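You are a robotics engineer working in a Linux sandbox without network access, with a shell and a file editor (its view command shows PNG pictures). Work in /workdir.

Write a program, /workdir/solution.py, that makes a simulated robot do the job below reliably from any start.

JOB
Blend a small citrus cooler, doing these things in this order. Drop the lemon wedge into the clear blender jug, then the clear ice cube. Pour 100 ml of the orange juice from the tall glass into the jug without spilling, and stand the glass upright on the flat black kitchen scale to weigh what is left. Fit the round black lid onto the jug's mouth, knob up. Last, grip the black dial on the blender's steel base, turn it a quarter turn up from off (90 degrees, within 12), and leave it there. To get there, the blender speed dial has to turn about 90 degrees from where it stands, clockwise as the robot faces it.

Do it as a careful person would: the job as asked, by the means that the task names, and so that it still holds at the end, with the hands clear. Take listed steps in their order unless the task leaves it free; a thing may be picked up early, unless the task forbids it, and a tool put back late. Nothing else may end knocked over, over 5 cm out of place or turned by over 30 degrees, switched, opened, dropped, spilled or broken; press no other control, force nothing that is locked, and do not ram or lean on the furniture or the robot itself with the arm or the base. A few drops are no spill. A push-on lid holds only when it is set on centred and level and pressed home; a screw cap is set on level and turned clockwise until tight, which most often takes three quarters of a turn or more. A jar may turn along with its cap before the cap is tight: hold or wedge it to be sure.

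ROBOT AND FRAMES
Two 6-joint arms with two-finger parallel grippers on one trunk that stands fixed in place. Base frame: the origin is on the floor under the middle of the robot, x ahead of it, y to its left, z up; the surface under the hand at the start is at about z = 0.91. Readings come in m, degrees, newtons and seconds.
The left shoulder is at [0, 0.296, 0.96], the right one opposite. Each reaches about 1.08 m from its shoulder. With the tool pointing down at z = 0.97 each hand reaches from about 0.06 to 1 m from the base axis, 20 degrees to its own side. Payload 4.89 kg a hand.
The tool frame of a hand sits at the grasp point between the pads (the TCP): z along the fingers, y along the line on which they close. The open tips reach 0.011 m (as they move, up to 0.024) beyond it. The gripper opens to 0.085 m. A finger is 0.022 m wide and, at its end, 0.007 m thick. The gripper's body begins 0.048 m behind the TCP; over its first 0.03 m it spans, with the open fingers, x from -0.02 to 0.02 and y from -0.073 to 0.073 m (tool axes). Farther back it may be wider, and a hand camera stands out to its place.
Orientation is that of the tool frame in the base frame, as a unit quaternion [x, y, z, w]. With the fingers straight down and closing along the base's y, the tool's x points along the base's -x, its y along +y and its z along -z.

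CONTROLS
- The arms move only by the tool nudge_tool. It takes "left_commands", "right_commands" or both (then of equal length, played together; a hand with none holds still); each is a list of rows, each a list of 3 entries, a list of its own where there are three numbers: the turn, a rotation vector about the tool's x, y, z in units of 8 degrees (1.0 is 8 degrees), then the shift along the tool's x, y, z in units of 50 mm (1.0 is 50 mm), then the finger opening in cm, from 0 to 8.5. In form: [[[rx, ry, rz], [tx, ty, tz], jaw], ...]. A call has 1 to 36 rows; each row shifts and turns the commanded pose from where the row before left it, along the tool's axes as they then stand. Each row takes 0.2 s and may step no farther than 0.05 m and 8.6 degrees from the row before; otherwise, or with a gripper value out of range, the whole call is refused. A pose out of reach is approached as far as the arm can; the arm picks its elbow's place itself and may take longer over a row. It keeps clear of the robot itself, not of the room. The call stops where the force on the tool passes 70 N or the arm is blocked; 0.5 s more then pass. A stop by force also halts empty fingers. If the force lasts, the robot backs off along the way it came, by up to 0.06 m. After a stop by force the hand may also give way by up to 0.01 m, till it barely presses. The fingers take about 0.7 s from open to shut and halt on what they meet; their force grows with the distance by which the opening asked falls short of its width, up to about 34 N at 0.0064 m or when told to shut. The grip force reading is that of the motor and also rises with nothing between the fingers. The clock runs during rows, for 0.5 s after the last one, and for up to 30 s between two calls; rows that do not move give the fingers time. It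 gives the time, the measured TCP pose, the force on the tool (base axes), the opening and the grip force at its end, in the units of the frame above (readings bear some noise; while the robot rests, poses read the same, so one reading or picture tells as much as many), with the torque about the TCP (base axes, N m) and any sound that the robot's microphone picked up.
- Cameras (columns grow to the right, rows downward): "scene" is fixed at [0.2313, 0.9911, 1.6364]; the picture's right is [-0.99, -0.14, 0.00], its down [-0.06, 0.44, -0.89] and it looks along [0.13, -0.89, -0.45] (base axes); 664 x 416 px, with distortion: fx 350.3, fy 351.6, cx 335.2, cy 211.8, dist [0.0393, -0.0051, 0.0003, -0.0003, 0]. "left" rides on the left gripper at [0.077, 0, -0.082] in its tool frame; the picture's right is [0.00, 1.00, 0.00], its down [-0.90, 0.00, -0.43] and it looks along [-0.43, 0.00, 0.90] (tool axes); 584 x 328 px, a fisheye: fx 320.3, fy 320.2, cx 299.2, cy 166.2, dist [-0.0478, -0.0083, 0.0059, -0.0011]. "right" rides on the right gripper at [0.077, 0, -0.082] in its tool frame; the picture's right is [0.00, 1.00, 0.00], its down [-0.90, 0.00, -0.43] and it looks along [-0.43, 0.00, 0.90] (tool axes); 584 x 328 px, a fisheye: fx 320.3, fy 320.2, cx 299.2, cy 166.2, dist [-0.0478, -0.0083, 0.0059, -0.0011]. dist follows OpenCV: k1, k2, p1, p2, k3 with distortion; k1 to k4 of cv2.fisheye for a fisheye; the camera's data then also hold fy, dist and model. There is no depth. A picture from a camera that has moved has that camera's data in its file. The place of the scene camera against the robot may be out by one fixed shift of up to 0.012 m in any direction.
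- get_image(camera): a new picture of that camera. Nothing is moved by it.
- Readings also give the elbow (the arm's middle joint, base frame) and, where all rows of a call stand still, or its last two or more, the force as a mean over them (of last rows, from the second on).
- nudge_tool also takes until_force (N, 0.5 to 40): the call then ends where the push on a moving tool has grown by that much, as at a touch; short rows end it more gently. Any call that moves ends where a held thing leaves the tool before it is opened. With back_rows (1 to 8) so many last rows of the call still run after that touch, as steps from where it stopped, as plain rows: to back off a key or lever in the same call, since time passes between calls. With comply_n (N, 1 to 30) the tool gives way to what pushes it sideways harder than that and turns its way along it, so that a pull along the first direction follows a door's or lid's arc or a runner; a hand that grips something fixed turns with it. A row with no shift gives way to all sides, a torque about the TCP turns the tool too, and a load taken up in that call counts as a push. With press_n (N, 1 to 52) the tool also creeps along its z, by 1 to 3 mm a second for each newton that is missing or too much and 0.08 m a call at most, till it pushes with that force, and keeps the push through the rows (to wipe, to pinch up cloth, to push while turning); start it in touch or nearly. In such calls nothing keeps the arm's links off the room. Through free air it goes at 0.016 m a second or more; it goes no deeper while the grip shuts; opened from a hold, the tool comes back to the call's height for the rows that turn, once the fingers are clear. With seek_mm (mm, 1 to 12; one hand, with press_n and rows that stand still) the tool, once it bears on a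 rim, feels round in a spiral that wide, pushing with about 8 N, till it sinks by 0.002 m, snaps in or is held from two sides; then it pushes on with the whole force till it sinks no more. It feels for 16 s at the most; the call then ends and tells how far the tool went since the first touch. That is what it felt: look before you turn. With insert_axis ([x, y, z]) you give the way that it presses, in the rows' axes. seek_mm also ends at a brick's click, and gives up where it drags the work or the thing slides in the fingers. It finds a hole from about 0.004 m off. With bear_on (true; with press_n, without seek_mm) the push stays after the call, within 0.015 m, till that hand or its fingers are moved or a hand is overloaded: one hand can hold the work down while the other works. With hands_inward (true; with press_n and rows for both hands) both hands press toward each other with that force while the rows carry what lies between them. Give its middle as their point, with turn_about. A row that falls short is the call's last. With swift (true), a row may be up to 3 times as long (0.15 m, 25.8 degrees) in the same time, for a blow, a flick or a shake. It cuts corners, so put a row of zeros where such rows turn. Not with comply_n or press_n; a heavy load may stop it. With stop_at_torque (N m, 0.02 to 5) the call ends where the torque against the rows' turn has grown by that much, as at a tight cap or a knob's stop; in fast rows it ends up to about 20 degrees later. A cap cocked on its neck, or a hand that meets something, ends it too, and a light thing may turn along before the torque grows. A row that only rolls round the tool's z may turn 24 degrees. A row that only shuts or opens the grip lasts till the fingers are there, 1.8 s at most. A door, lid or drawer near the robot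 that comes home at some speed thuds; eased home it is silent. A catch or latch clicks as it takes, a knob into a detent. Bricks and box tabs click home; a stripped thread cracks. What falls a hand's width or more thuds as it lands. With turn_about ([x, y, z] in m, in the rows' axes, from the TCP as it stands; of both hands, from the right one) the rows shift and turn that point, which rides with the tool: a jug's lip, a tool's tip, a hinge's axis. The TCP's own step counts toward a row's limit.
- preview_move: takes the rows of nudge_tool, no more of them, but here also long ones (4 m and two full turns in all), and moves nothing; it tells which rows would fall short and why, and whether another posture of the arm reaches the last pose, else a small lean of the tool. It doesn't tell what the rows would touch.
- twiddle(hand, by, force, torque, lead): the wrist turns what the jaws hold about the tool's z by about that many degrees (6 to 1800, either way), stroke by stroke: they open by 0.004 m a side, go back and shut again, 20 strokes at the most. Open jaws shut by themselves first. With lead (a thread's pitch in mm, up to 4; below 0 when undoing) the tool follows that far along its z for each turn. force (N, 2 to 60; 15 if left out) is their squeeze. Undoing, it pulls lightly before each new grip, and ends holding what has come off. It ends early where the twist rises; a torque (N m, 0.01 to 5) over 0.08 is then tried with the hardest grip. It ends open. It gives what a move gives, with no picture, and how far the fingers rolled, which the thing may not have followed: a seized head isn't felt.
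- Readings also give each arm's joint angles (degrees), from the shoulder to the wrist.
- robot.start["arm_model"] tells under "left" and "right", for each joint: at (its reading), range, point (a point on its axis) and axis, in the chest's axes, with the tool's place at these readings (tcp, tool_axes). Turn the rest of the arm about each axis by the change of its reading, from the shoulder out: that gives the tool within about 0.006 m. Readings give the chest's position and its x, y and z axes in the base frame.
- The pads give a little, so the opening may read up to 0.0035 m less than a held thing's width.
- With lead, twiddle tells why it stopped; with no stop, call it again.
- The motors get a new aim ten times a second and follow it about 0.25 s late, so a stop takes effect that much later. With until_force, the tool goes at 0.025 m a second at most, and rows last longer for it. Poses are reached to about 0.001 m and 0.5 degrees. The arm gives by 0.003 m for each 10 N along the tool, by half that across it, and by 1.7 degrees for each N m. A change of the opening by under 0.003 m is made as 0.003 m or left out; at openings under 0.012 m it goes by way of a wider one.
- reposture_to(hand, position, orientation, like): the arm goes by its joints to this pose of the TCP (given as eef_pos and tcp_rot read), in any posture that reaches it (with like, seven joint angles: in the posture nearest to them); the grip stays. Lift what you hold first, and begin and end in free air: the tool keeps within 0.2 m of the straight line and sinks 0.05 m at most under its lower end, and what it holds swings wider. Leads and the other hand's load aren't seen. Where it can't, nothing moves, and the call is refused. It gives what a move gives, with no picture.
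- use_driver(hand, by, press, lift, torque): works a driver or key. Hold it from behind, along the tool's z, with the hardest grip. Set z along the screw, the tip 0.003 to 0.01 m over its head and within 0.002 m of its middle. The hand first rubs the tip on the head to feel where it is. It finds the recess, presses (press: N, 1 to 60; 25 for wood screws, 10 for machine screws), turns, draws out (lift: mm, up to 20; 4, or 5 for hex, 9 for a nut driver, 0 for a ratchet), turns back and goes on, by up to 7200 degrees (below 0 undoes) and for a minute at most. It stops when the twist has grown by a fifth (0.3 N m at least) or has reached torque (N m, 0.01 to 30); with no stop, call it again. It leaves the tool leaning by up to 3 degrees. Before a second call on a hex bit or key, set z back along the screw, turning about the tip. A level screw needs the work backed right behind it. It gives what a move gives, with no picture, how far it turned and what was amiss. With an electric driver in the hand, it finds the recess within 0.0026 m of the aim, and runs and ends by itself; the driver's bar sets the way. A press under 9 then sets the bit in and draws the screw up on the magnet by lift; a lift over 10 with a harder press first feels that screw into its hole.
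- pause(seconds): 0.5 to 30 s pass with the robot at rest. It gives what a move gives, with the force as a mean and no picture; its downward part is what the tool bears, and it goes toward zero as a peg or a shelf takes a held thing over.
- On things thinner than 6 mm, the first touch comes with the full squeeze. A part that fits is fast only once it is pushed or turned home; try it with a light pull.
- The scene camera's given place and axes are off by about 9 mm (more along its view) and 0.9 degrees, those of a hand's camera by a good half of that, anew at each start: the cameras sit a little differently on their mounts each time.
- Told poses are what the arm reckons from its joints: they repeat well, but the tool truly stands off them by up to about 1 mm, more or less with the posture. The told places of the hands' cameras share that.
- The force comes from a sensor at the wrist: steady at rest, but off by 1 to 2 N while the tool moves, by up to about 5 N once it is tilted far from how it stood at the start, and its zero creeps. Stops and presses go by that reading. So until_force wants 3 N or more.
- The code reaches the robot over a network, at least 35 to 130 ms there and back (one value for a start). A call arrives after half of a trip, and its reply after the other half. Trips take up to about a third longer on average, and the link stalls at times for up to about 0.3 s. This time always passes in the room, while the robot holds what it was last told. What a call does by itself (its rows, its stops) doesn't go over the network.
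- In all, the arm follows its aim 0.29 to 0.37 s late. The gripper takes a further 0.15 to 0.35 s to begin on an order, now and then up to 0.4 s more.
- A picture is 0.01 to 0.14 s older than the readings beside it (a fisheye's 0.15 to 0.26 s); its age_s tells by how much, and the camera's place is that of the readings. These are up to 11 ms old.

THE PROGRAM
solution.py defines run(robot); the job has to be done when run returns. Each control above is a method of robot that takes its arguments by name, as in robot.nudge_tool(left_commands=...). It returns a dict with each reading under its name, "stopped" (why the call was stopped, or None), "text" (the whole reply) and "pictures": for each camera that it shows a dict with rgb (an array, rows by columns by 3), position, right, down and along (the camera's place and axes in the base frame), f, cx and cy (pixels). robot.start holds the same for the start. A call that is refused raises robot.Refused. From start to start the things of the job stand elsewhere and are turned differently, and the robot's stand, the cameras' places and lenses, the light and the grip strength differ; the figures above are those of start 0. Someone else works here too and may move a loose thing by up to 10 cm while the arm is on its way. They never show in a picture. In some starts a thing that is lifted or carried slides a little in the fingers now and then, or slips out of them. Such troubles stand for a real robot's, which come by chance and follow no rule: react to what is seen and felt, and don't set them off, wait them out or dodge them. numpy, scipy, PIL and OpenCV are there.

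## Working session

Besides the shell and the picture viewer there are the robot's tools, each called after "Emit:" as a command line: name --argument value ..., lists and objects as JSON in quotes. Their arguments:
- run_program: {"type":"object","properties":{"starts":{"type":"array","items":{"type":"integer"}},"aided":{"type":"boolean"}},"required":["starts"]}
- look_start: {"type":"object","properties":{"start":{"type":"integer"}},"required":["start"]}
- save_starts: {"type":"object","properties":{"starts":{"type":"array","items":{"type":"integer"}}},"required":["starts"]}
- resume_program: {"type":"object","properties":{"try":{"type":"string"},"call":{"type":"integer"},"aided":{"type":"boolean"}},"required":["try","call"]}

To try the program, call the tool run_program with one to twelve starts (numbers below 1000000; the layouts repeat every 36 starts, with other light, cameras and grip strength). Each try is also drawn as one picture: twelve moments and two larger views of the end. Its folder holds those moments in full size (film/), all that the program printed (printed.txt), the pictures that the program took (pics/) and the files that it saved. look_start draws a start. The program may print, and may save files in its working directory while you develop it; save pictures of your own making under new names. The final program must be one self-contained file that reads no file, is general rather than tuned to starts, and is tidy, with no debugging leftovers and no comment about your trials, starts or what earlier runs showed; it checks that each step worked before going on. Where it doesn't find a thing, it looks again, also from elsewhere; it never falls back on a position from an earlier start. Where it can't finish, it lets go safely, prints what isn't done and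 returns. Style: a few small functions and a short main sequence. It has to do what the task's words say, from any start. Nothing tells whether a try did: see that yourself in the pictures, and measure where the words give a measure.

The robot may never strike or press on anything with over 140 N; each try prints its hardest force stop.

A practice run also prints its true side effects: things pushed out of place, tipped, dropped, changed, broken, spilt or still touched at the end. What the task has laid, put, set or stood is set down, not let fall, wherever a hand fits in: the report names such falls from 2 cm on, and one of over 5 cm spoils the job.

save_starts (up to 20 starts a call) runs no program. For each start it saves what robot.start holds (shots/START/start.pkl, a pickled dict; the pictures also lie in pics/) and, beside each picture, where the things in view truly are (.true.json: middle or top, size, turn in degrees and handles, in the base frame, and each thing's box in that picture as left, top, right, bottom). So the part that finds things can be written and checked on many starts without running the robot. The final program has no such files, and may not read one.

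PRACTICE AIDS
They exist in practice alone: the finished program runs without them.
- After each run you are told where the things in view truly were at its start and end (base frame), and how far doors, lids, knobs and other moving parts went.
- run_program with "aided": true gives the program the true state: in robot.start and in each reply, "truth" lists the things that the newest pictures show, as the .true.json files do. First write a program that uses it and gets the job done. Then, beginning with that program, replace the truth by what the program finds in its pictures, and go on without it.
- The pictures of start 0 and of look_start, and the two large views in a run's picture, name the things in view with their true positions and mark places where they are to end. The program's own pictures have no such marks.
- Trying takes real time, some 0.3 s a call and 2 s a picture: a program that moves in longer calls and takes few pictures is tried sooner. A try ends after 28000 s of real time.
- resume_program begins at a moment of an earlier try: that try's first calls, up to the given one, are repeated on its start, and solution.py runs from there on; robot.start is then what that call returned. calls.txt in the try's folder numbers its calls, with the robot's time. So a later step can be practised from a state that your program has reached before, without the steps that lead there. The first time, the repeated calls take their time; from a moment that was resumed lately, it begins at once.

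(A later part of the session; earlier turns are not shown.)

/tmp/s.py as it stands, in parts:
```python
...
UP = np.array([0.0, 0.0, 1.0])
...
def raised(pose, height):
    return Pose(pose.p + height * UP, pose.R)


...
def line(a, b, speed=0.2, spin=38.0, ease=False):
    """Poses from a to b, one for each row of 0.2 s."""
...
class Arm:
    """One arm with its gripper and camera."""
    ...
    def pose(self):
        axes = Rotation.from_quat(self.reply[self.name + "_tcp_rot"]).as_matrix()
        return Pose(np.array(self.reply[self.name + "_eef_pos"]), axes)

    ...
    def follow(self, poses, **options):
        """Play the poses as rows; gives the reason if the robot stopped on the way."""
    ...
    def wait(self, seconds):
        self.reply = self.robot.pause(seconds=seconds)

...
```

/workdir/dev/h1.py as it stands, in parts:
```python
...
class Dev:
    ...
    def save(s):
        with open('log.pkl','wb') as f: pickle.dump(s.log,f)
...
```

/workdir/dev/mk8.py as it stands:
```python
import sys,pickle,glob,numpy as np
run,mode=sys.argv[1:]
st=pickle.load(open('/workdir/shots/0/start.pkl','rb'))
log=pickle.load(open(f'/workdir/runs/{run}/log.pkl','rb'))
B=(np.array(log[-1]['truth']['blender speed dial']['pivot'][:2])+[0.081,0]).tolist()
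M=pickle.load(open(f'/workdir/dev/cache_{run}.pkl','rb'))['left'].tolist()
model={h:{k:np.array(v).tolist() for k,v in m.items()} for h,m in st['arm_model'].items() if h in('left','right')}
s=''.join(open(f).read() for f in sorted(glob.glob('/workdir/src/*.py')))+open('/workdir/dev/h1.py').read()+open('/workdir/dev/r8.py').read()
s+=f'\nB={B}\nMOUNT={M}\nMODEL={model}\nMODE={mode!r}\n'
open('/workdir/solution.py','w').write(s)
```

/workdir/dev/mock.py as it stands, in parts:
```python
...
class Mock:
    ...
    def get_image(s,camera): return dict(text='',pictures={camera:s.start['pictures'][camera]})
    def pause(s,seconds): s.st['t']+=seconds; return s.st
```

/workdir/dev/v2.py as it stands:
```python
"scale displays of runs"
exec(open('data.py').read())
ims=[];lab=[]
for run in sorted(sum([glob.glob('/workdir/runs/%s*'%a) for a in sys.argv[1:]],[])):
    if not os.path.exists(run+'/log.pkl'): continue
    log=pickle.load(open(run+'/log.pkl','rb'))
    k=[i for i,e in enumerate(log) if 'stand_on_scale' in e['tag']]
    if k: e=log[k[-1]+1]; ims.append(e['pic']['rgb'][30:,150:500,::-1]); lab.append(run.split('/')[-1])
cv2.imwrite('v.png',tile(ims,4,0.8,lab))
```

Emit:
run_program --starts '[600,503,510,511,512,513,514,515,516,517,518,519]' --aided false

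```text
start 600: the program ran to its end; ended at 246 s after 220 calls; force stops 0; side effects: none; picture: runs/041_start600/film.png
truly, at the start (base frame, m): lemon wedge middle [0.385, -0.251, 0.918]; blender jug middle [0.55, -0.005, 1.163], turned -90.0 degrees; ice cube middle [0.35, 0.258, 0.922], turned 46.0 degrees; tall glass middle [0.49, -0.15, 0.985], turned -90.0 degrees; kitchen scale pan top [0.546, -0.3, 0.928], turned -90.0 degrees; blender lid middle [0.47, 0.244, 0.929], turned 95.0 degrees; blender speed dial middle [0.457, 0.02, 0.995], turned to 0.0 degrees (shut 0.0, open 120.0); kettle lid middle [0.669, 0.435, 1.125], turned to -0.0 degrees (shut 0.0, open 82.0); kettle switch middle [0.571, 0.383, 0.948], turned to 0.0 degrees (shut 0.0, open 14.0); kitchen scale middle [0.528, -0.3, 0.919], turned -90.0 degrees; kettle middle [0.668, 0.407, 1.024], turned -90.0 degrees; blender drive middle [0.55, 0.02, 1.056], turned to 0.0 degrees (shut 0.0, open 180.0); kitchen scale tare button middle [0.442, -0.355, 0.929], slid to -0.0 (shut 0.0, open 0.002); blender middle [0.55, 0.02, 0.985], turned -90.0 degrees; kettle base middle [0.668, 0.438, 0.921], turned -90.0 degrees; enamel mug middle [0.4, 0.535, 0.95], turned -90.0 degrees
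truly, at the end (base frame, m): lemon wedge middle [0.523, 0.03, 1.101]; blender jug middle [0.55, -0.005, 1.163], turned -90.0 degrees; tall glass middle [0.55, -0.303, 1.003], turned -115.0 degrees; kitchen scale pan top [0.546, -0.3, 0.928], turned -90.0 degrees; blender lid middle [0.548, 0.022, 1.272], turned 95.0 degrees; blender speed dial middle [0.457, 0.02, 0.995], turned to 94.3 degrees (shut 0.0, open 120.0); kitchen scale tare button middle [0.442, -0.355, 0.929], slid to -0.0 (shut 0.0, open 0.002); blender middle [0.55, 0.02, 0.985], turned -90.0 degrees; kitchen scale middle [0.528, -0.3, 0.919], turned -90.0 degrees; kettle lid middle [0.669, 0.435, 1.125], turned to -0.0 degrees (shut 0.0, open 82.0); enamel mug middle [0.4, 0.535, 0.95], turned -90.0 degrees
truly, parts that move: blender speed dial turns from 0 (shut) to 120 (open) degrees: 0 at the start, 0 to 94.3 on the way, 94.3 at the end; kettle lid turns from 0 (shut) to 82 (open) degrees: -0 at the start, -0 to -0 on the way, -0 at the end; kettle switch turns from 0 (shut) to 14 (open) degrees: 0 at the start, 0 to 0 on the way, 0 at the end; blender drive turns from 0 (shut) to 180 (open) degrees: 0 at the start, 0 to 0 on the way, 0 at the end; kitchen scale tare button slides from 0 (shut) to 2 (open) mm: -0 at the start, -0 to -0 on the way, -0 at the end; top sink unit drawer slides from 0 (shut) to 475 (open) mm: 0 at the start, 0 to 0 on the way, 0 at the end; second sink unit drawer slides from 0 (shut) to 475 (open) mm: 0 at the start, 0 to 0 on the way, 0 at the end
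About 96 ml have left the glass.
The job is done.

start 503: the program ran to its end; ended at 251 s after 231 calls; force stops 0; side effects: none; picture: runs/041_start503/film.png
truly, at the start (base frame, m): lemon wedge middle [0.364, -0.021, 0.918]; blender jug middle [0.55, -0.005, 1.163], turned -90.0 degrees; ice cube middle [0.343, -0.08, 0.922], turned 110.0 degrees; tall glass middle [0.519, -0.16, 0.985], turned 80.0 degrees; kitchen scale pan top [0.546, -0.3, 0.928], turned -90.0 degrees; blender lid middle [0.397, 0.307, 0.929], turned -116.0 degrees; blender speed dial middle [0.457, 0.02, 0.995], turned to 0.0 degrees (shut 0.0, open 120.0); kettle lid middle [0.669, 0.435, 1.125], turned to -0.0 degrees (shut 0.0, open 82.0); kettle switch middle [0.571, 0.383, 0.948], turned to 0.0 degrees (shut 0.0, open 14.0); kitchen scale middle [0.528, -0.3, 0.919], turned -90.0 degrees; kettle middle [0.668, 0.407, 1.024], turned -90.0 degrees; blender drive middle [0.55, 0.02, 1.056], turned to 0.0 degrees (shut 0.0, open 180.0); kitchen scale tare button middle [0.442, -0.355, 0.929], slid to -0.0 (shut 0.0, open 0.002); blender middle [0.55, 0.02, 0.985], turned -90.0 degrees; kettle base middle [0.668, 0.438, 0.921], turned -90.0 degrees; enamel mug middle [0.4, 0.535, 0.95], turned -90.0 degrees
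truly, at the end (base frame, m): lemon wedge middle [0.555, 0.0, 1.098]; blender jug middle [0.55, -0.005, 1.163], turned -90.0 degrees; tall glass middle [0.549, -0.3, 1.003], turned 54.0 degrees; kitchen scale pan top [0.546, -0.3, 0.928], turned -90.0 degrees; blender lid middle [0.549, 0.02, 1.272], turned -116.0 degrees; blender speed dial middle [0.457, 0.02, 0.995], turned to 91.7 degrees (shut 0.0, open 120.0); kitchen scale tare button middle [0.442, -0.355, 0.929], slid to -0.0 (shut 0.0, open 0.002); blender middle [0.55, 0.02, 0.985], turned -90.0 degrees; kitchen scale middle [0.528, -0.3, 0.919], turned -90.0 degrees; kettle lid middle [0.669, 0.435, 1.125], turned to -0.0 degrees (shut 0.0, open 82.0); enamel mug middle [0.4, 0.535, 0.95], turned -90.0 degrees
truly, parts that move: blender speed dial turns from 0 (shut) to 120 (open) degrees: 0 at the start, 0 to 91.7 on the way, 91.7 at the end; kettle lid turns from 0 (shut) to 82 (open) degrees: -0 at the start, -0 to -0 on the way, -0 at the end; kettle switch turns from 0 (shut) to 14 (open) degrees: 0 at the start, 0 to 0 on the way, 0 at the end; blender drive turns from 0 (shut) to 180 (open) degrees: 0 at the start, 0 to 0 on the way, 0 at the end; kitchen scale tare button slides from 0 (shut) to 2 (open) mm: -0 at the start, -0 to -0 on the way, -0 at the end; bottle cooler door turns from 0 (shut) to 112 (open) degrees: 0 at the start, 0 to 0 on the way, 0 at the end; top sink unit drawer slides from 0 (shut) to 475 (open) mm: 0 at the start, 0 to 0 on the way, 0 at the end
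About 97 ml have left the glass.
The job is done.

start 510: the program ran to its end; ended at 257 s after 220 calls; force stops 0; side effects: none; picture: runs/041_start510/film.png
truly, at the start (base frame, m): lemon wedge middle [0.442, -0.07, 0.918]; blender jug middle [0.6, -0.005, 1.163], turned -90.0 degrees; ice cube middle [0.501, 0.289, 0.922], turned -150.0 degrees; tall glass middle [0.576, -0.156, 0.985], turned 152.0 degrees; kitchen scale pan top [0.596, -0.3, 0.928], turned -90.0 degrees; blender lid middle [0.48, 0.15, 0.929], turned -90.0 degrees; blender speed dial middle [0.507, 0.02, 0.995], turned to 0.0 degrees (shut 0.0, open 120.0)
truly, at the end (base frame, m): lemon wedge middle [0.611, -0.008, 1.101]; blender jug middle [0.6, -0.005, 1.163], turned -90.0 degrees; ice cube middle [0.588, 0.052, 1.099], turned -159.0 degrees; tall glass middle [0.599, -0.301, 1.003], turned 128.0 degrees; kitchen scale pan top [0.596, -0.3, 0.928], turned -90.0 degrees; blender lid middle [0.601, 0.02, 1.272], turned -91.0 degrees; blender speed dial middle [0.507, 0.02, 0.995], turned to 87.8 degrees (shut 0.0, open 120.0); kitchen scale tare button middle [0.492, -0.355, 0.929], slid to -0.0 (shut 0.0, open 0.002); blender middle [0.6, 0.02, 0.985], turned -90.0 degrees; kitchen scale middle [0.578, -0.3, 0.919], turned -90.0 degrees
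truly, parts that move: blender speed dial turns from 0 (shut) to 120 (open) degrees: 0 at the start, 0 to 87.8 on the way, 87.8 at the end; blender drive turns from 0 (shut) to 180 (open) degrees: 0 at the start, 0 to 0 on the way, 0 at the end; kitchen scale tare button slides from 0 (shut) to 2 (open) mm: -0 at the start, -0 to -0 on the way, -0 at the end; kettle switch turns from 0 (shut) to 14 (open) degrees: 0 at the start, 0 to 0 on the way, 0 at the end; kettle lid turns from 0 (shut) to 82 (open) degrees: -0 at the start, -0 to -0 on the way, -0 at the end; top sink unit drawer slides from 0 (shut) to 475 (open) mm: 0 at the start, 0 to 0 on the way, 0 at the end; second sink unit drawer slides from 0 (shut) to 475 (open) mm: 0 at the start, 0 to 0 on the way, 0 at the end
About 98 ml have left the glass.
The job is done.

start 511: the program ran to its end; ended at 333 s after 322 calls; force stops 0; side effects: none; picture: runs/041_start511/film.png
truly, at the start (base frame, m): lemon wedge middle [0.385, -0.018, 0.918]; blender jug middle [0.6, 0.045, 1.163], turned -90.0 degrees; ice cube middle [0.481, -0.025, 0.922], turned 149.0 degrees; tall glass middle [0.403, -0.145, 0.985], turned 6.0 degrees; kitchen scale pan top [0.596, -0.25, 0.928], turned -90.0 degrees; blender lid middle [0.5, 0.287, 0.929], turned 67.0 degrees; blender speed dial middle [0.507, 0.07, 0.995], turned to 0.0 degrees (shut 0.0, open 120.0)
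truly, at the end (base frame, m): lemon wedge middle [0.602, 0.094, 1.103]; blender jug middle [0.6, 0.045, 1.163], turned -90.0 degrees; ice cube middle [0.566, 0.071, 1.098], turned -4.0 degrees; tall glass middle [0.599, -0.248, 1.003], turned -26.0 degrees; kitchen scale pan top [0.596, -0.25, 0.928], turned -90.0 degrees; blender lid middle [0.599, 0.071, 1.272], turned 66.0 degrees; blender speed dial middle [0.507, 0.07, 0.995], turned to 88.7 degrees (shut 0.0, open 120.0); kitchen scale tare button middle [0.492, -0.305, 0.929], slid to -0.0 (shut 0.0, open 0.002); kitchen scale middle [0.578, -0.25, 0.919], turned -90.0 degrees
truly, parts that move: blender speed dial turns from 0 (shut) to 120 (open) degrees: 0 at the start, 0 to 88.7 on the way, 88.7 at the end; kitchen scale tare button slides from 0 (shut) to 2 (open) mm: -0 at the start, -0 to -0 on the way, -0 at the end; bottle cooler door turns from 0 (shut) to 112 (open) degrees: 0 at the start, 0 to 0 on the way, 0 at the end; kettle switch turns from 0 (shut) to 14 (open) degrees: 0 at the start, 0 to 0 on the way, 0 at the end; top sink unit drawer slides from 0 (shut) to 475 (open) mm: 0 at the start, 0 to 0 on the way, 0 at the end; kettle lid turns from 0 (shut) to 82 (open) degrees: -0 at the start, -0 to -0 on the way, -0 at the end; second sink unit drawer slides from 0 (shut) to 475 (open) mm: 0 at the start, 0 to 0 on the way, 0 at the end
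Trouble: the glass has slid down in the fingers.
About 101 ml have left the glass.
Trouble: the lid has been moved.
Trouble: the left hand did not get where it was sent (stopped in row 5 (left hand): the held thing left the tool; the commanded pose is now the measured one).
The job is done.

start 512: the program ran to its end; ended at 256 s after 218 calls; force stops 0; side effects: none; picture: runs/041_start512/film.png
truly, at the start (base frame, m): lemon wedge middle [0.34, -0.012, 0.918]; blender jug middle [0.55, 0.045, 1.163], turned -90.0 degrees; ice cube middle [0.537, 0.203, 0.922], turned -43.0 degrees; tall glass middle [0.46, -0.108, 0.985], turned 80.0 degrees; kitchen scale pan top [0.546, -0.25, 0.928], turned -90.0 degrees; blender lid middle [0.383, 0.27, 0.929], turned 180.0 degrees; blender speed dial middle [0.457, 0.07, 0.995], turned to 0.0 degrees (shut 0.0, open 120.0); kitchen scale tare button middle [0.442, -0.305, 0.929], slid to -0.0 (shut 0.0, open 0.002); kitchen scale middle [0.528, -0.25, 0.919], turned -90.0 degrees; blender drive middle [0.55, 0.07, 1.056], turned to 0.0 degrees (shut 0.0, open 180.0); blender middle [0.55, 0.07, 0.985], turned -90.0 degrees
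truly, at the end (base frame, m): lemon wedge middle [0.53, 0.093, 1.102]; blender jug middle [0.55, 0.045, 1.163], turned -90.0 degrees; tall glass middle [0.549, -0.251, 1.003], turned 56.0 degrees; kitchen scale pan top [0.546, -0.25, 0.928], turned -90.0 degrees; blender lid middle [0.55, 0.069, 1.272], turned -180.0 degrees; blender speed dial middle [0.457, 0.07, 0.995], turned to 87.6 degrees (shut 0.0, open 120.0); kitchen scale tare button middle [0.442, -0.305, 0.929], slid to -0.0 (shut 0.0, open 0.002); kitchen scale middle [0.528, -0.25, 0.919], turned -90.0 degrees; blender middle [0.55, 0.07, 0.985], turned -90.0 degrees; kettle lid middle [0.669, 0.485, 1.125], turned to -0.0 degrees (shut 0.0, open 82.0)
truly, parts that move: blender speed dial turns from 0 (shut) to 120 (open) degrees: 0 at the start, 0 to 87.6 on the way, 87.6 at the end; kitchen scale tare button slides from 0 (shut) to 2 (open) mm: -0 at the start, -0 to -0 on the way, -0 at the end; blender drive turns from 0 (shut) to 180 (open) degrees: 0 at the start, 0 to 0 on the way, 0 at the end; kettle lid turns from 0 (shut) to 82 (open) degrees: -0 at the start, -0 to -0 on the way, -0 at the end; kettle switch turns from 0 (shut) to 14 (open) degrees: 0 at the start, 0 to 0 on the way, 0 at the end; top sink unit drawer slides from 0 (shut) to 475 (open) mm: 0 at the start, 0 to 0 on the way, 0 at the end; second sink unit drawer slides from 0 (shut) to 475 (open) mm: 0 at the start, 0 to 0 on the way, 0 at the end
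About 102 ml have left the glass.
The job is done.

start 513: the program ran to its end; ended at 319 s after 288 calls; force stops 0; side effects: none; picture: runs/041_start513/film.png
truly, at the start (base frame, m): lemon wedge middle [0.621, -0.138, 0.918]; blender jug middle [0.6, -0.005, 1.163], turned -90.0 degrees; ice cube middle [0.424, 0.207, 0.922], turned 68.0 degrees; tall glass middle [0.458, -0.053, 0.985], turned -139.0 degrees; kitchen scale pan top [0.596, -0.3, 0.928], turned -90.0 degrees; blender lid middle [0.471, 0.357, 0.929], turned -55.0 degrees; blender speed dial middle [0.507, 0.02, 0.995], turned to 0.0 degrees (shut 0.0, open 120.0); kitchen scale tare button middle [0.492, -0.355, 0.929], slid to -0.0 (shut 0.0, open 0.002); kitchen scale middle [0.578, -0.3, 0.919], turned -90.0 degrees; blender drive middle [0.6, 0.02, 1.056], turned to 0.0 degrees (shut 0.0, open 180.0); blender middle [0.6, 0.02, 0.985], turned -90.0 degrees
truly, at the end (base frame, m): lemon wedge middle [0.579, 0.01, 1.106]; blender jug middle [0.6, -0.005, 1.163], turned -90.0 degrees; ice cube middle [0.574, 0.037, 1.1], turned -176.0 degrees; tall glass middle [0.6, -0.302, 1.003], turned -173.0 degrees; kitchen scale pan top [0.596, -0.3, 0.928], turned -90.0 degrees; blender lid middle [0.6, 0.02, 1.272], turned -51.0 degrees; blender speed dial middle [0.507, 0.02, 0.995], turned to 94.1 degrees (shut 0.0, open 120.0); kitchen scale tare button middle [0.492, -0.355, 0.929], slid to -0.0 (shut 0.0, open 0.002); blender middle [0.6, 0.02, 0.985], turned -90.0 degrees; kitchen scale middle [0.578, -0.3, 0.919], turned -90.0 degrees
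truly, parts that move: blender speed dial turns from 0 (shut) to 120 (open) degrees: 0 at the start, 0 to 94.1 on the way, 94.1 at the end; kitchen scale tare button slides from 0 (shut) to 2 (open) mm: -0 at the start, -0 to -0 on the way, -0 at the end; blender drive turns from 0 (shut) to 180 (open) degrees: 0 at the start, 0 to 0 on the way, 0 at the end; kettle switch turns from 0 (shut) to 14 (open) degrees: 0 at the start, 0 to 0 on the way, 0 at the end; top sink unit drawer slides from 0 (shut) to 475 (open) mm: 0 at the start, 0 to 0 on the way, 0 at the end; kettle lid turns from 0 (shut) to 82 (open) degrees: -0 at the start, -0 to -0 on the way, -0 at the end; second sink unit drawer slides from 0 (shut) to 475 (open) mm: 0 at the start, 0 to 0 on the way, 0 at the end
Trouble: the glass has slid down in the fingers.
About 101 ml have left the glass.
Trouble: the lid has been moved.
The job is done.

start 514: the program ran to its end; ended at 251 s after 227 calls; force stops 0; side effects: none; picture: runs/041_start514/film.png
truly, at the start (base frame, m): lemon wedge middle [0.492, 0.033, 0.918]; blender jug middle [0.65, 0.045, 1.163], turned -90.0 degrees; ice cube middle [0.425, 0.018, 0.922], turned -35.0 degrees; tall glass middle [0.447, -0.145, 0.985], turned 18.0 degrees; kitchen scale pan top [0.646, -0.25, 0.928], turned -90.0 degrees; blender lid middle [0.482, 0.291, 0.929], turned 126.0 degrees; blender speed dial middle [0.557, 0.07, 0.995], turned to 0.0 degrees (shut 0.0, open 120.0); kitchen scale tare button middle [0.542, -0.305, 0.929], slid to -0.0 (shut 0.0, open 0.002); kitchen scale middle [0.628, -0.25, 0.919], turned -90.0 degrees
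truly, at the end (base frame, m): lemon wedge middle [0.671, 0.093, 1.103]; blender jug middle [0.65, 0.045, 1.163], turned -90.0 degrees; ice cube middle [0.616, 0.071, 1.098], turned 176.0 degrees; tall glass middle [0.65, -0.249, 1.003], turned 1.0 degrees; kitchen scale pan top [0.646, -0.25, 0.928], turned -90.0 degrees; blender lid middle [0.649, 0.071, 1.272], turned 122.0 degrees; blender speed dial middle [0.557, 0.071, 0.995], turned to 87.5 degrees (shut 0.0, open 120.0); kitchen scale tare button middle [0.542, -0.305, 0.929], slid to -0.0 (shut 0.0, open 0.002)
truly, parts that move: blender speed dial turns from 0 (shut) to 120 (open) degrees: 0 at the start, 0 to 87.5 on the way, 87.5 at the end; kitchen scale tare button slides from 0 (shut) to 2 (open) mm: -0 at the start, -0 to -0 on the way, -0 at the end; kettle switch turns from 0 (shut) to 14 (open) degrees: 0 at the start, 0 to 0 on the way, 0 at the end; top sink unit drawer slides from 0 (shut) to 475 (open) mm: 0 at the start, 0 to 0 on the way, 0 at the end; kettle lid turns from 0 (shut) to 82 (open) degrees: -0 at the start, -0 to -0 on the way, -0 at the end; second sink unit drawer slides from 0 (shut) to 475 (open) mm: 0 at the start, 0 to 0 on the way, 0 at the end
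About 97 ml have left the glass.
The job is done.

start 515: the program ran to its end; ended at 268 s after 247 calls; force stops 0; side effects: none; picture: runs/041_start515/film.png
truly, at the start (base frame, m): lemon wedge middle [0.42, -0.041, 0.918]; blender jug middle [0.6, 0.095, 1.163], turned -90.0 degrees; ice cube middle [0.599, 0.304, 0.922], turned 124.0 degrees; tall glass middle [0.584, -0.059, 0.985], turned -170.0 degrees; kitchen scale pan top [0.596, -0.2, 0.928], turned -90.0 degrees; blender lid middle [0.48, 0.25, 0.929], turned -90.0 degrees; blender speed dial middle [0.507, 0.12, 0.995], turned to 0.0 degrees (shut 0.0, open 120.0); kitchen scale tare button middle [0.492, -0.255, 0.929], slid to -0.0 (shut 0.0, open 0.002); kitchen scale middle [0.578, -0.2, 0.919], turned -90.0 degrees
truly, at the end (base frame, m): lemon wedge middle [0.608, 0.091, 1.101]; blender jug middle [0.6, 0.095, 1.163], turned -90.0 degrees; ice cube middle [0.58, 0.147, 1.099], turned 47.0 degrees; tall glass middle [0.597, -0.199, 1.003], turned 164.0 degrees; kitchen scale pan top [0.596, -0.2, 0.928], turned -90.0 degrees; blender lid middle [0.599, 0.121, 1.272], turned -90.0 degrees; blender speed dial middle [0.507, 0.12, 0.995], turned to 87.6 degrees (shut 0.0, open 120.0); kitchen scale tare button middle [0.492, -0.255, 0.929], slid to -0.0 (shut 0.0, open 0.002); kitchen scale middle [0.578, -0.2, 0.919], turned -90.0 degrees
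truly, parts that move: blender speed dial turns from 0 (shut) to 120 (open) degrees: 0 at the start, 0 to 93.8 on the way, 87.6 at the end; kitchen scale tare button slides from 0 (shut) to 2 (open) mm: -0 at the start, -0 to -0 on the way, -0 at the end; bottle cooler door turns from 0 (shut) to 112 (open) degrees: 0 at the start, 0 to 0 on the way, 0 at the end; kettle switch turns from 0 (shut) to 14 (open) degrees: 0 at the start, 0 to 0 on the way, 0 at the end; kettle lid turns from 0 (shut) to 82 (open) degrees: -0 at the start, -0 to -0 on the way, -0 at the end; top sink unit drawer slides from 0 (shut) to 475 (open) mm: 0 at the start, 0 to 0 on the way, 0 at the end; second sink unit drawer slides from 0 (shut) to 475 (open) mm: 0 at the start, 0 to 0 on the way, 0 at the end
About 100 ml have left the glass.
The job is done.

start 516: the program ran to its end; ended at 242 s after 216 calls; force stops 0; side effects: none; picture: runs/041_start516/film.png
truly, at the start (base frame, m): lemon wedge middle [0.346, -0.103, 0.918]; blender jug middle [0.55, 0.045, 1.163], turned -90.0 degrees; ice cube middle [0.384, 0.057, 0.922], turned -140.0 degrees; tall glass middle [0.472, -0.11, 0.985], turned 115.0 degrees; kitchen scale pan top [0.546, -0.25, 0.928], turned -90.0 degrees; blender lid middle [0.433, 0.381, 0.929], turned -63.0 degrees; blender speed dial middle [0.457, 0.07, 0.995], turned to 0.0 degrees (shut 0.0, open 120.0)
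truly, at the end (base frame, m): lemon wedge middle [0.549, 0.101, 1.102]; blender jug middle [0.55, 0.045, 1.163], turned -90.0 degrees; ice cube middle [0.584, 0.066, 1.099], turned -101.0 degrees; tall glass middle [0.547, -0.251, 1.003], turned 85.0 degrees; kitchen scale pan top [0.546, -0.25, 0.928], turned -90.0 degrees; blender lid middle [0.55, 0.07, 1.272], turned -63.0 degrees; blender speed dial middle [0.457, 0.07, 0.995], turned to 89.3 degrees (shut 0.0, open 120.0); kitchen scale tare button middle [0.442, -0.305, 0.929], slid to -0.0 (shut 0.0, open 0.002); kitchen scale middle [0.528, -0.25, 0.919], turned -90.0 degrees; blender middle [0.55, 0.07, 0.985], turned -90.0 degrees; kettle lid middle [0.669, 0.484, 1.125], turned to -0.0 degrees (shut 0.0, open 82.0)
truly, parts that move: blender speed dial turns from 0 (shut) to 120 (open) degrees: 0 at the start, 0 to 89.3 on the way, 89.3 at the end; kettle lid turns from 0 (shut) to 82 (open) degrees: -0 at the start, -0 to -0 on the way, -0 at the end; blender drive turns from 0 (shut) to 180 (open) degrees: 0 at the start, 0 to 0 on the way, 0 at the end; kitchen scale tare button slides from 0 (shut) to 2 (open) mm: -0 at the start, -0 to -0 on the way, -0 at the end; bottle cooler door turns from 0 (shut) to 112 (open) degrees: 0 at the start, 0 to 0 on the way, 0 at the end; kettle switch turns from 0 (shut) to 14 (open) degrees: 0 at the start, 0 to 0 on the way, 0 at the end; top sink unit drawer slides from 0 (shut) to 475 (open) mm: 0 at the start, 0 to 0 on the way, 0 at the end; second sink unit drawer slides from 0 (shut) to 475 (open) mm: 0 at the start, 0 to 0 on the way, 0 at the end
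About 102 ml have left the glass.
The job is done.

start 517: the program ran to its end; ended at 268 s after 228 calls; force stops 0; side effects: none; picture: runs/041_start517/film.png
truly, at the start (base frame, m): lemon wedge middle [0.604, -0.015, 0.918]; blender jug middle [0.55, 0.095, 1.163], turned -90.0 degrees; ice cube middle [0.551, 0.315, 0.922], turned -149.0 degrees; tall glass middle [0.49, -0.05, 0.985], turned -90.0 degrees; kitchen scale pan top [0.546, -0.2, 0.928], turned -90.0 degrees; blender lid middle [0.373, 0.356, 0.929], turned -7.0 degrees; blender speed dial middle [0.457, 0.12, 0.995], turned to 0.0 degrees (shut 0.0, open 120.0); kitchen scale middle [0.528, -0.2, 0.919], turned -90.0 degrees; blender cord middle [0.78, 0.02, 0.949]; kitchen scale tare button middle [0.442, -0.255, 0.929], slid to -0.0 (shut 0.0, open 0.002); blender middle [0.55, 0.12, 0.985], turned -90.0 degrees; blender plug middle [0.917, -0.05, 1.08], turned -90.0 degrees
truly, at the end (base frame, m): lemon wedge middle [0.559, 0.092, 1.101]; blender jug middle [0.55, 0.095, 1.163], turned -90.0 degrees; ice cube middle [0.519, 0.105, 1.098], turned -153.0 degrees; tall glass middle [0.548, -0.2, 1.003], turned -103.0 degrees; kitchen scale pan top [0.546, -0.2, 0.928], turned -90.0 degrees; blender lid middle [0.55, 0.12, 1.272], turned -5.0 degrees; blender speed dial middle [0.457, 0.12, 0.995], turned to 92.0 degrees (shut 0.0, open 120.0); kitchen scale tare button middle [0.442, -0.255, 0.929], slid to -0.0 (shut 0.0, open 0.002); kitchen scale middle [0.528, -0.2, 0.919], turned -90.0 degrees; kettle lid middle [0.669, 0.535, 1.125], turned to -0.0 degrees (shut 0.0, open 82.0)
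truly, parts that move: blender speed dial turns from 0 (shut) to 120 (open) degrees: 0 at the start, 0 to 92 on the way, 92 at the end; kitchen scale tare button slides from 0 (shut) to 2 (open) mm: -0 at the start, -0 to -0 on the way, -0 at the end; kettle lid turns from 0 (shut) to 82 (open) degrees: -0 at the start, -0 to -0 on the way, -0 at the end; blender drive turns from 0 (shut) to 180 (open) degrees: 0 at the start, 0 to 0 on the way, 0 at the end; kettle switch turns from 0 (shut) to 14 (open) degrees: 0 at the start, 0 to 0 on the way, 0 at the end; top sink unit drawer slides from 0 (shut) to 475 (open) mm: 0 at the start, 0 to 0 on the way, 0 at the end; second sink unit drawer slides from 0 (shut) to 475 (open) mm: 0 at the start, 0 to 0 on the way, 0 at the end
About 102 ml have left the glass.
The job is done.

start 518: the program ran to its end; ended at 266 s after 220 calls; force stops 0; side effects: none; picture: runs/041_start518/film.png
truly, at the start (base frame, m): lemon wedge middle [0.459, -0.147, 0.918]; blender jug middle [0.65, 0.045, 1.163], turned -90.0 degrees; ice cube middle [0.527, 0.144, 0.922], turned 166.0 degrees; tall glass middle [0.582, -0.116, 0.985], turned -84.0 degrees; kitchen scale pan top [0.646, -0.25, 0.928], turned -90.0 degrees; blender lid middle [0.515, 0.368, 0.929], turned 164.0 degrees; blender speed dial middle [0.557, 0.07, 0.995], turned to 0.0 degrees (shut 0.0, open 120.0)
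truly, at the end (base frame, m): lemon wedge middle [0.621, 0.062, 1.094]; blender jug middle [0.65, 0.045, 1.163], turned -90.0 degrees; ice cube middle [0.642, 0.104, 1.099], turned -167.0 degrees; tall glass middle [0.65, -0.255, 1.003], turned -109.0 degrees; kitchen scale pan top [0.646, -0.25, 0.928], turned -90.0 degrees; blender lid middle [0.65, 0.071, 1.272], turned 164.0 degrees; blender speed dial middle [0.557, 0.071, 0.995], turned to 89.0 degrees (shut 0.0, open 120.0); kitchen scale tare button middle [0.542, -0.305, 0.929], slid to -0.0 (shut 0.0, open 0.002)
truly, parts that move: blender speed dial turns from 0 (shut) to 120 (open) degrees: 0 at the start, 0 to 89 on the way, 89 at the end; kitchen scale tare button slides from 0 (shut) to 2 (open) mm: -0 at the start, -0 to -0 on the way, -0 at the end; bottle cooler door turns from 0 (shut) to 112 (open) degrees: 0 at the start, 0 to 0 on the way, 0 at the end; kettle switch turns from 0 (shut) to 14 (open) degrees: 0 at the start, 0 to 0 on the way, 0 at the end; top sink unit drawer slides from 0 (shut) to 475 (open) mm: 0 at the start, 0 to 0 on the way, 0 at the end; kettle lid turns from 0 (shut) to 82 (open) degrees: -0 at the start, -0 to -0 on the way, -0 at the end; second sink unit drawer slides from 0 (shut) to 475 (open) mm: 0 at the start, 0 to 0 on the way, 0 at the end
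About 97 ml have left the glass.
The job is done.

start 519: the program ran to its end; ended at 249 s after 220 calls; force stops 0; side effects: none; picture: runs/041_start519/film.png
truly, at the start (base frame, m): lemon wedge middle [0.398, 0.066, 0.918]; blender jug middle [0.6, 0.045, 1.163], turned -90.0 degrees; ice cube middle [0.469, -0.021, 0.922], turned 38.0 degrees; tall glass middle [0.456, -0.104, 0.985], turned -140.0 degrees; kitchen scale pan top [0.596, -0.25, 0.928], turned -90.0 degrees; blender lid middle [0.546, 0.251, 0.929], turned 87.0 degrees; blender speed dial middle [0.507, 0.07, 0.995], turned to 0.0 degrees (shut 0.0, open 120.0)
truly, at the end (base frame, m): lemon wedge middle [0.591, 0.071, 1.1]; blender jug middle [0.6, 0.045, 1.163], turned -90.0 degrees; tall glass middle [0.599, -0.252, 1.003], turned -157.0 degrees; kitchen scale pan top [0.596, -0.25, 0.928], turned -90.0 degrees; blender lid middle [0.599, 0.07, 1.272], turned 86.0 degrees; blender speed dial middle [0.507, 0.07, 0.995], turned to 89.7 degrees (shut 0.0, open 120.0); kitchen scale tare button middle [0.492, -0.305, 0.929], slid to -0.0 (shut 0.0, open 0.002); kitchen scale middle [0.578, -0.25, 0.919], turned -90.0 degrees
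truly, parts that move: blender speed dial turns from 0 (shut) to 120 (open) degrees: 0 at the start, 0 to 89.7 on the way, 89.7 at the end; blender drive turns from 0 (shut) to 180 (open) degrees: 0 at the start, 0 to 0 on the way, 0 at the end; kitchen scale tare button slides from 0 (shut) to 2 (open) mm: -0 at the start, -0 to -0 on the way, -0 at the end; kettle switch turns from 0 (shut) to 14 (open) degrees: 0 at the start, 0 to 0 on the way, 0 at the end; kettle lid turns from 0 (shut) to 82 (open) degrees: -0 at the start, -0 to -0 on the way, -0 at the end; top sink unit drawer slides from 0 (shut) to 475 (open) mm: 0 at the start, 0 to 0 on the way, 0 at the end; second sink unit drawer slides from 0 (shut) to 475 (open) mm: 0 at the start, 0 to 0 on the way, 0 at the end
About 99 ml have left the glass.
The job is done.
```

```bash
cd /workdir/dev; python3 v2.py 041; ls ../runs/041_start519 ../runs/041_start519/film; grep -h -A3 "fit_ice 1" ../runs/041_start{600,503,512,519}/dev.txt | cut -c1-150; for r in 600 503 512 519; do echo == $r; awk '/fit_ice 1/{f=1} f&&/ > /{print} /fit_ice 2/&&f{print; exit}' ../runs/041_start$r/dev.txt | cut -c1-120; done
```

```text
../runs/041_start519:
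calls.txt
dev.txt
film
film.png
log.pkl
pics
printed.txt
solution.py

../runs/041_start519/film:
00_0s.png
01_24s.png
02_41s.png
03_53s.png
04_70s.png
05_89s.png
06_108s.png
07_129s.png
08_166s.png
09_186s.png
10_220s.png
11_249s.png
51 59    fit_ice 1 [  0.3494   0.2578 -37.5   ] 0.49 
51 59    plan_pinch 0.0241 left [0.3494 0.2578 0.9354] [ 0. -0. -1.] [-0.79  0.61 -0.  ] 0.056
52 62  > left {} [0.3274, 0.2672, 1.0304] 0.0564 [0.9, 0.3, 0.7] []
57 65 pic 9 left drop_in_jug/pick_up
--
60 66    fit_ice 1 [ 0.3419 -0.0793 15.    ] 0.51 
60 66    plan_pinch 0.1019 right [ 0.3419 -0.0793  0.9354] [ 0.  0. -1.] [-0.97 -0.26 -0.  ] 0.056
61 68  > right {} [0.3196, -0.0686, 1.031] 0.0563 [-0.3, 0.9, 0.4] []
66 71 pic 10 right drop_in_jug/pick_up
--
51 62    fit_ice 1 [ 0.5358  0.2032 49.5   ] 0.75 
51 62    plan_pinch 0.0185 left [0.5321 0.2064 0.9378] [ 0.31 -0.26 -0.91] [-0.69  0.59 -0.41] 0.056
52 65  > left {} [0.4925, 0.2195, 1.0218] 0.0564 [-0.6, 0.1, -0.2] []
57 68 pic 9 left drop_in_jug/pick_up
--
51 60    fit_ice 1 [ 0.4663 -0.0211 33.    ] 0.67 
51 60    plan_pinch 0.0166 left [ 0.4632 -0.0201  0.9401] [ 0.26 -0.08 -0.96] [-0.53  0.82 -0.21] 0.056
52 63  > left {} [0.4237, -0.005, 1.0224] 0.0564 [0.1, 0.6, 0.1] []
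57 66 pic 9 left drop_in_jug/pick_up
== 600
52 62  > left {} [0.3274, 0.2672, 1.0304] 0.0564 [0.9, 0.3, 0.7] []
61 69  > left {'until_force': 5} [0.3497, 0.2572, 0.9351] 0.0564 [0.2, -0.2, 0.2] []
62 70  > left {} [0.3497, 0.2574, 0.9351] 0.0248 [0.3, 0.2, 0.6] []
70 80  > left {} [0.5546, 0.0218, 1.3004] 0.0508 [0.7, 0.1, 0.7] ['heard: thud']
73 82  > left {} [0.5541, 0.0207, 1.3492] 0.0851 [1.6, 0.4, 0.7] []
80 88    fit_ice 2 [ 0.3191 -0.2967 46.5   ] 0.02 
== 503
61 68  > right {} [0.3196, -0.0686, 1.031] 0.0563 [-0.3, 0.9, 0.4] []
70 75  > right {'until_force': 5} [0.3421, -0.0795, 0.9352] 0.0563 [-0.2, -0.1, 0.7] []
71 77  > right {} [0.342, -0.0795, 0.9352] 0.025 [0.1, -0.2, 0.7] []
79 86  > right {} [0.5538, 0.022, 1.2993] 0.0506 [-1.0, 0.8, 1.0] ['heard: thud']
82 88  > right {} [0.5526, 0.0213, 1.3504] 0.0851 [-0.3, 0.9, 0.1] []
89 93    fit_ice 2 [  0.5854   0.3382 -12.    ] 0.02 
== 512
52 65  > left {} [0.4925, 0.2195, 1.0218] 0.0564 [-0.6, 0.1, -0.2] []
61 72  > left {'until_force': 5} [0.5322, 0.2066, 0.9381] 0.0564 [-0.7, -0.8, -0.2] []
62 74  > left {} [0.5322, 0.2067, 0.9381] 0.0249 [-0.8, -1.0, -0.1] []
70 83  > left {} [0.5522, 0.0693, 1.3006] 0.0503 [-0.7, -0.2, 0.4] ['heard: thud']
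73 86  > left {} [0.5521, 0.0693, 1.3489] 0.0851 [-0.4, 0.1, -0.4] []
78 90  > left {} [0.3209, 0.3604, 1.3394] 0.0851 [-0.1, -0.1, -0.4] []
82 93    fit_ice 2 [ 0.4281  0.3749 45.    ] 0.03 
== 519
52 63  > left {} [0.4237, -0.005, 1.0224] 0.0564 [0.1, 0.6, 0.1] []
61 70  > left {'until_force': 5} [0.4634, -0.0195, 0.9403] 0.0564 [0.5, 0.7, 0.3] []
62 72  > left {} [0.4634, -0.0195, 0.9403] 0.0248 [0.2, 0.6, 0.2] []
70 81  > left {} [0.6001, 0.07, 1.3004] 0.0504 [0.0, 0.3, -0.2] ['heard: thud']
73 84  > left {} [0.6002, 0.07, 1.3489] 0.0852 [0.5, 0.5, 0.1] []
78 88  > left {} [0.3197, 0.36, 1.3392] 0.0852 [0.6, 0.2, -1.2] []
82 90    fit_ice 2 [ 0.3646 -0.1378 45.    ] 0.03 
```

View /workdir/dev/v.png

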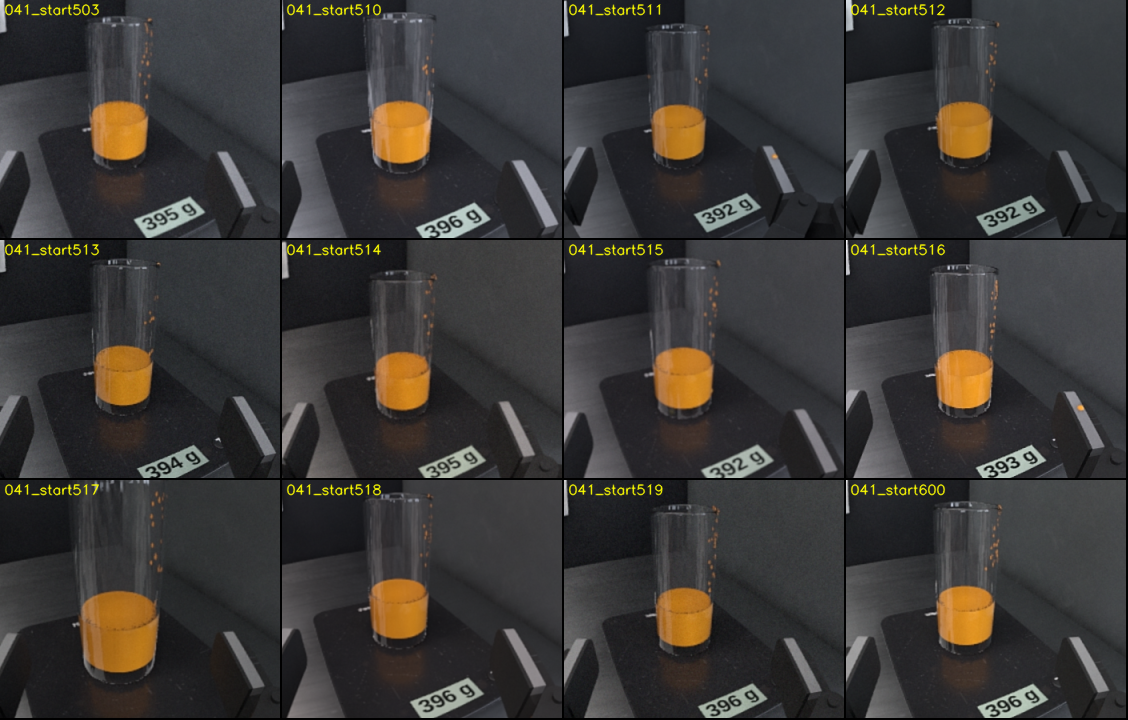

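View /workdir/runs/041_start519/film.png

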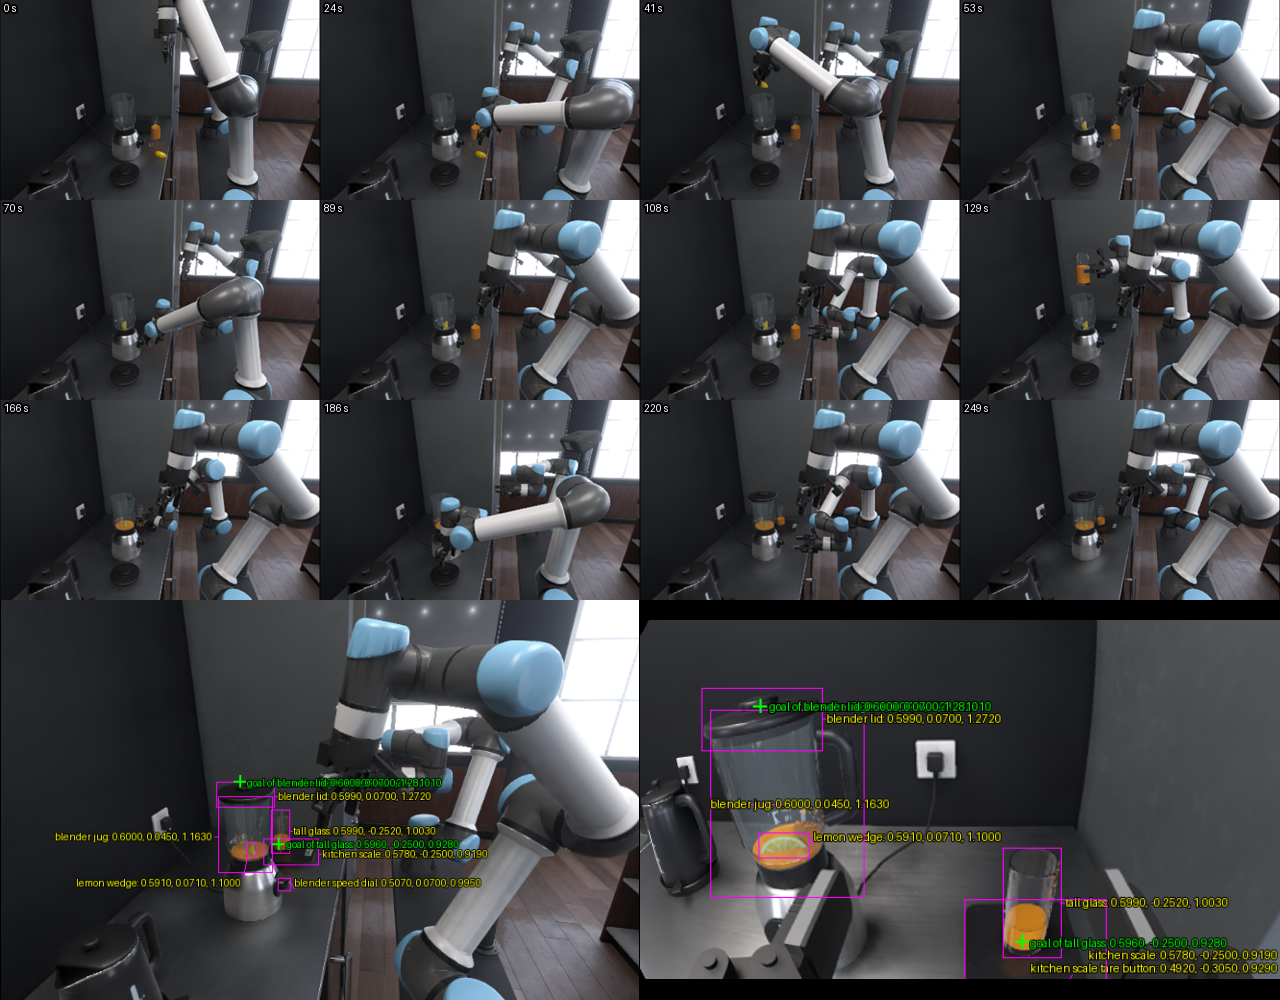

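```bash
cd /workdir; cp solution.py dev/keep_041.py; cat > solution.py <<'EOF'
def run(robot):
    robot.pause(seconds=0.5)
    for camera in ('left','right','scene'):
        r=robot.get_image(camera=camera)
        print(camera,[(t['name'],t['centre']) for t in r['truth'] if t['name'] in('ice cube','lemon wedge')])
EOF
python3 - <<'EOF'
from PIL import Image
im=Image.open('/workdir/runs/041_start519/film.png').crop((740,690,1020,730)).resize((1400,200),Image.LANCZOS); im.save('/workdir/dev/v.png')
EOF
```

```text
(no output)
```

Emit:
resume_program --try "041_start519" --call 73 --aided true

```text
start 519: the program ran to its end; ended at 85 s after 4 calls; force stops 0; side effects: none; picture: runs/042_start519/film.png
truly, at the start (base frame, m): lemon wedge middle [0.398, 0.066, 0.918]; blender jug middle [0.6, 0.045, 1.163], turned -90.0 degrees; ice cube middle [0.469, -0.021, 0.922], turned 38.0 degrees; tall glass middle [0.456, -0.104, 0.985], turned -140.0 degrees; kitchen scale pan top [0.596, -0.25, 0.928], turned -90.0 degrees; blender lid middle [0.546, 0.251, 0.929], turned 87.0 degrees; blender speed dial middle [0.507, 0.07, 0.995], turned to 0.0 degrees (shut 0.0, open 120.0)
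truly, at the end (base frame, m): lemon wedge middle [0.592, 0.071, 1.1]; blender jug middle [0.6, 0.045, 1.163], turned -90.0 degrees; ice cube middle [0.629, 0.052, 1.098], turned 56.0 degrees; tall glass middle [0.456, -0.104, 0.985], turned -140.0 degrees; kitchen scale pan top [0.596, -0.25, 0.928], turned -90.0 degrees; blender lid middle [0.546, 0.251, 0.929], turned 87.0 degrees; blender speed dial middle [0.507, 0.07, 0.995], turned to 0.0 degrees (shut 0.0, open 120.0); blender middle [0.6, 0.07, 0.985], turned -90.0 degrees
truly, parts that move: blender speed dial turns from 0 (shut) to 120 (open) degrees: 0 at the start, 0 to 0 on the way, 0 at the end; kitchen scale tare button slides from 0 (shut) to 2 (open) mm: -0 at the start, -0 to -0 on the way, -0 at the end; kettle switch turns from 0 (shut) to 14 (open) degrees: 0 at the start, 0 to 0 on the way, 0 at the end
left [('lemon wedge', [0.592, 0.071, 1.1]), ('ice cube', [0.629, 0.052, 1.098])]
right [('lemon wedge', [0.592, 0.071, 1.1]), ('ice cube', [0.629, 0.052, 1.098])]
scene [('lemon wedge', [0.592, 0.071, 1.1]), ('ice cube', [0.629, 0.052, 1.098])]
```

View /workdir/dev/v.png

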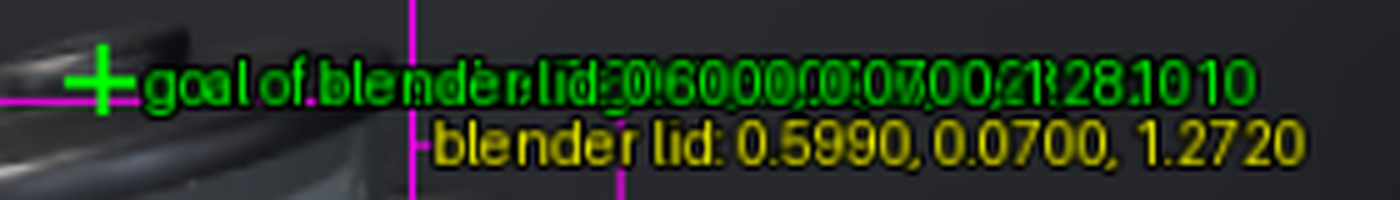

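```bash
cd /workdir; cat > dev/r8.py <<'EOF'

def job(robot):
    robot.start['arm_model']=robot.start.get('arm_model') or MODEL
    arm=Arm(robot,'left'); arm.mounts=[np.array(MOUNT)]*5; arm.opening=0; arm.taken_at=arm.pose
    down=(arm.pose.R.T@-UP).tolist()
    for n in (25,35,48):
        arm.follow([arm.pose]*10,press_n=n,insert_axis=down)
        r=robot.get_image(camera='left'); print(n,arm.pose.p,arm.reply['left_wrist_force'],[l for l in arm.reply['text'].split('\n') if 'heard' in l],[(t['name'],t['centre']) for t in r['truth'] if t['name'] in('blender lid','blender jug')])
    arm.follow(line(arm.pose,raised(arm.pose,0.006),speed=0.01)); arm.wait(1)
    r=robot.get_image(camera='left'); print('pull',arm.pose.p,arm.reply['left_wrist_force'],[(t['name'],t['centre']) for t in r['truth'] if t['name'] in('blender lid','blender jug')])
EOF
python3 dev/mk8.py 032_start460 plain
```

```text
(no output)
```

Emit:
resume_program --try "032_start460" --call 180 --aided true

```text
start 460: the program ran to its end; ended at 217 s after 13 calls; force stops 0; side effects: blender lid is still touched; picture: runs/043_start460/film.png
truly, at the start (base frame, m): lemon wedge middle [0.392, -0.209, 0.918]; blender jug middle [0.6, 0.045, 1.163], turned -90.0 degrees; ice cube middle [0.394, -0.086, 0.922], turned 142.0 degrees; tall glass middle [0.54, -0.1, 0.985], turned -90.0 degrees; kitchen scale pan top [0.596, -0.25, 0.928], turned -90.0 degrees; blender lid middle [0.44, 0.422, 0.929], turned -168.0 degrees; blender speed dial middle [0.507, 0.07, 0.995], turned to 0.0 degrees (shut 0.0, open 120.0)
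truly, at the end (base frame, m): lemon wedge middle [0.618, 0.047, 1.1]; blender jug middle [0.6, 0.045, 1.163], turned -90.0 degrees; ice cube middle [0.621, 0.097, 1.099], turned 143.0 degrees; tall glass middle [0.6, -0.251, 1.003], turned -116.0 degrees; kitchen scale pan top [0.596, -0.25, 0.928], turned -90.0 degrees; blender lid middle [0.6, 0.071, 1.272], turned -167.0 degrees; blender speed dial middle [0.507, 0.07, 0.995], turned to 0.0 degrees (shut 0.0, open 120.0); blender middle [0.6, 0.07, 0.985], turned -90.0 degrees; kitchen scale tare button middle [0.492, -0.305, 0.929], slid to -0.0 (shut 0.0, open 0.002); kitchen scale middle [0.578, -0.25, 0.919], turned -90.0 degrees; blender cord middle [0.83, -0.03, 0.949]
truly, parts that move: blender speed dial turns from 0 (shut) to 120 (open) degrees: 0 at the start, 0 to 0 on the way, 0 at the end; kitchen scale tare button slides from 0 (shut) to 2 (open) mm: -0 at the start, -0 to -0 on the way, -0 at the end; bottle cooler door turns from 0 (shut) to 112 (open) degrees: 0 at the start, 0 to 0 on the way, 0 at the end; kettle switch turns from 0 (shut) to 14 (open) degrees: 0 at the start, 0 to 0 on the way, 0 at the end; top sink unit drawer slides from 0 (shut) to 475 (open) mm: 0 at the start, 0 to 0 on the way, 0 at the end; kettle lid turns from 0 (shut) to 82 (open) degrees: -0 at the start, -0 to -0 on the way, -0 at the end; second sink unit drawer slides from 0 (shut) to 475 (open) mm: 0 at the start, 0 to 0 on the way, 0 at the end
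25 [0.5991 0.0709 1.3001] [0.5, 1.1, 22.2] [] [('blender jug', [0.6, 0.045, 1.163]), ('blender lid', [0.6, 0.071, 1.272])]
35 [0.5988 0.0709 1.3   ] [3.2, -0.2, 34.9] [] [('blender jug', [0.6, 0.045, 1.163]), ('blender lid', [0.6, 0.071, 1.272])]
48 [0.5985 0.071  1.3   ] [4.5, -0.2, 46.9] [] [('blender jug', [0.6, 0.045, 1.163]), ('blender lid', [0.6, 0.071, 1.272])]
pull [0.5985 0.071  1.3   ] [2.9, -0.1, 34.8] [('blender jug', [0.6, 0.045, 1.163]), ('blender lid', [0.6, 0.071, 1.272])]
```

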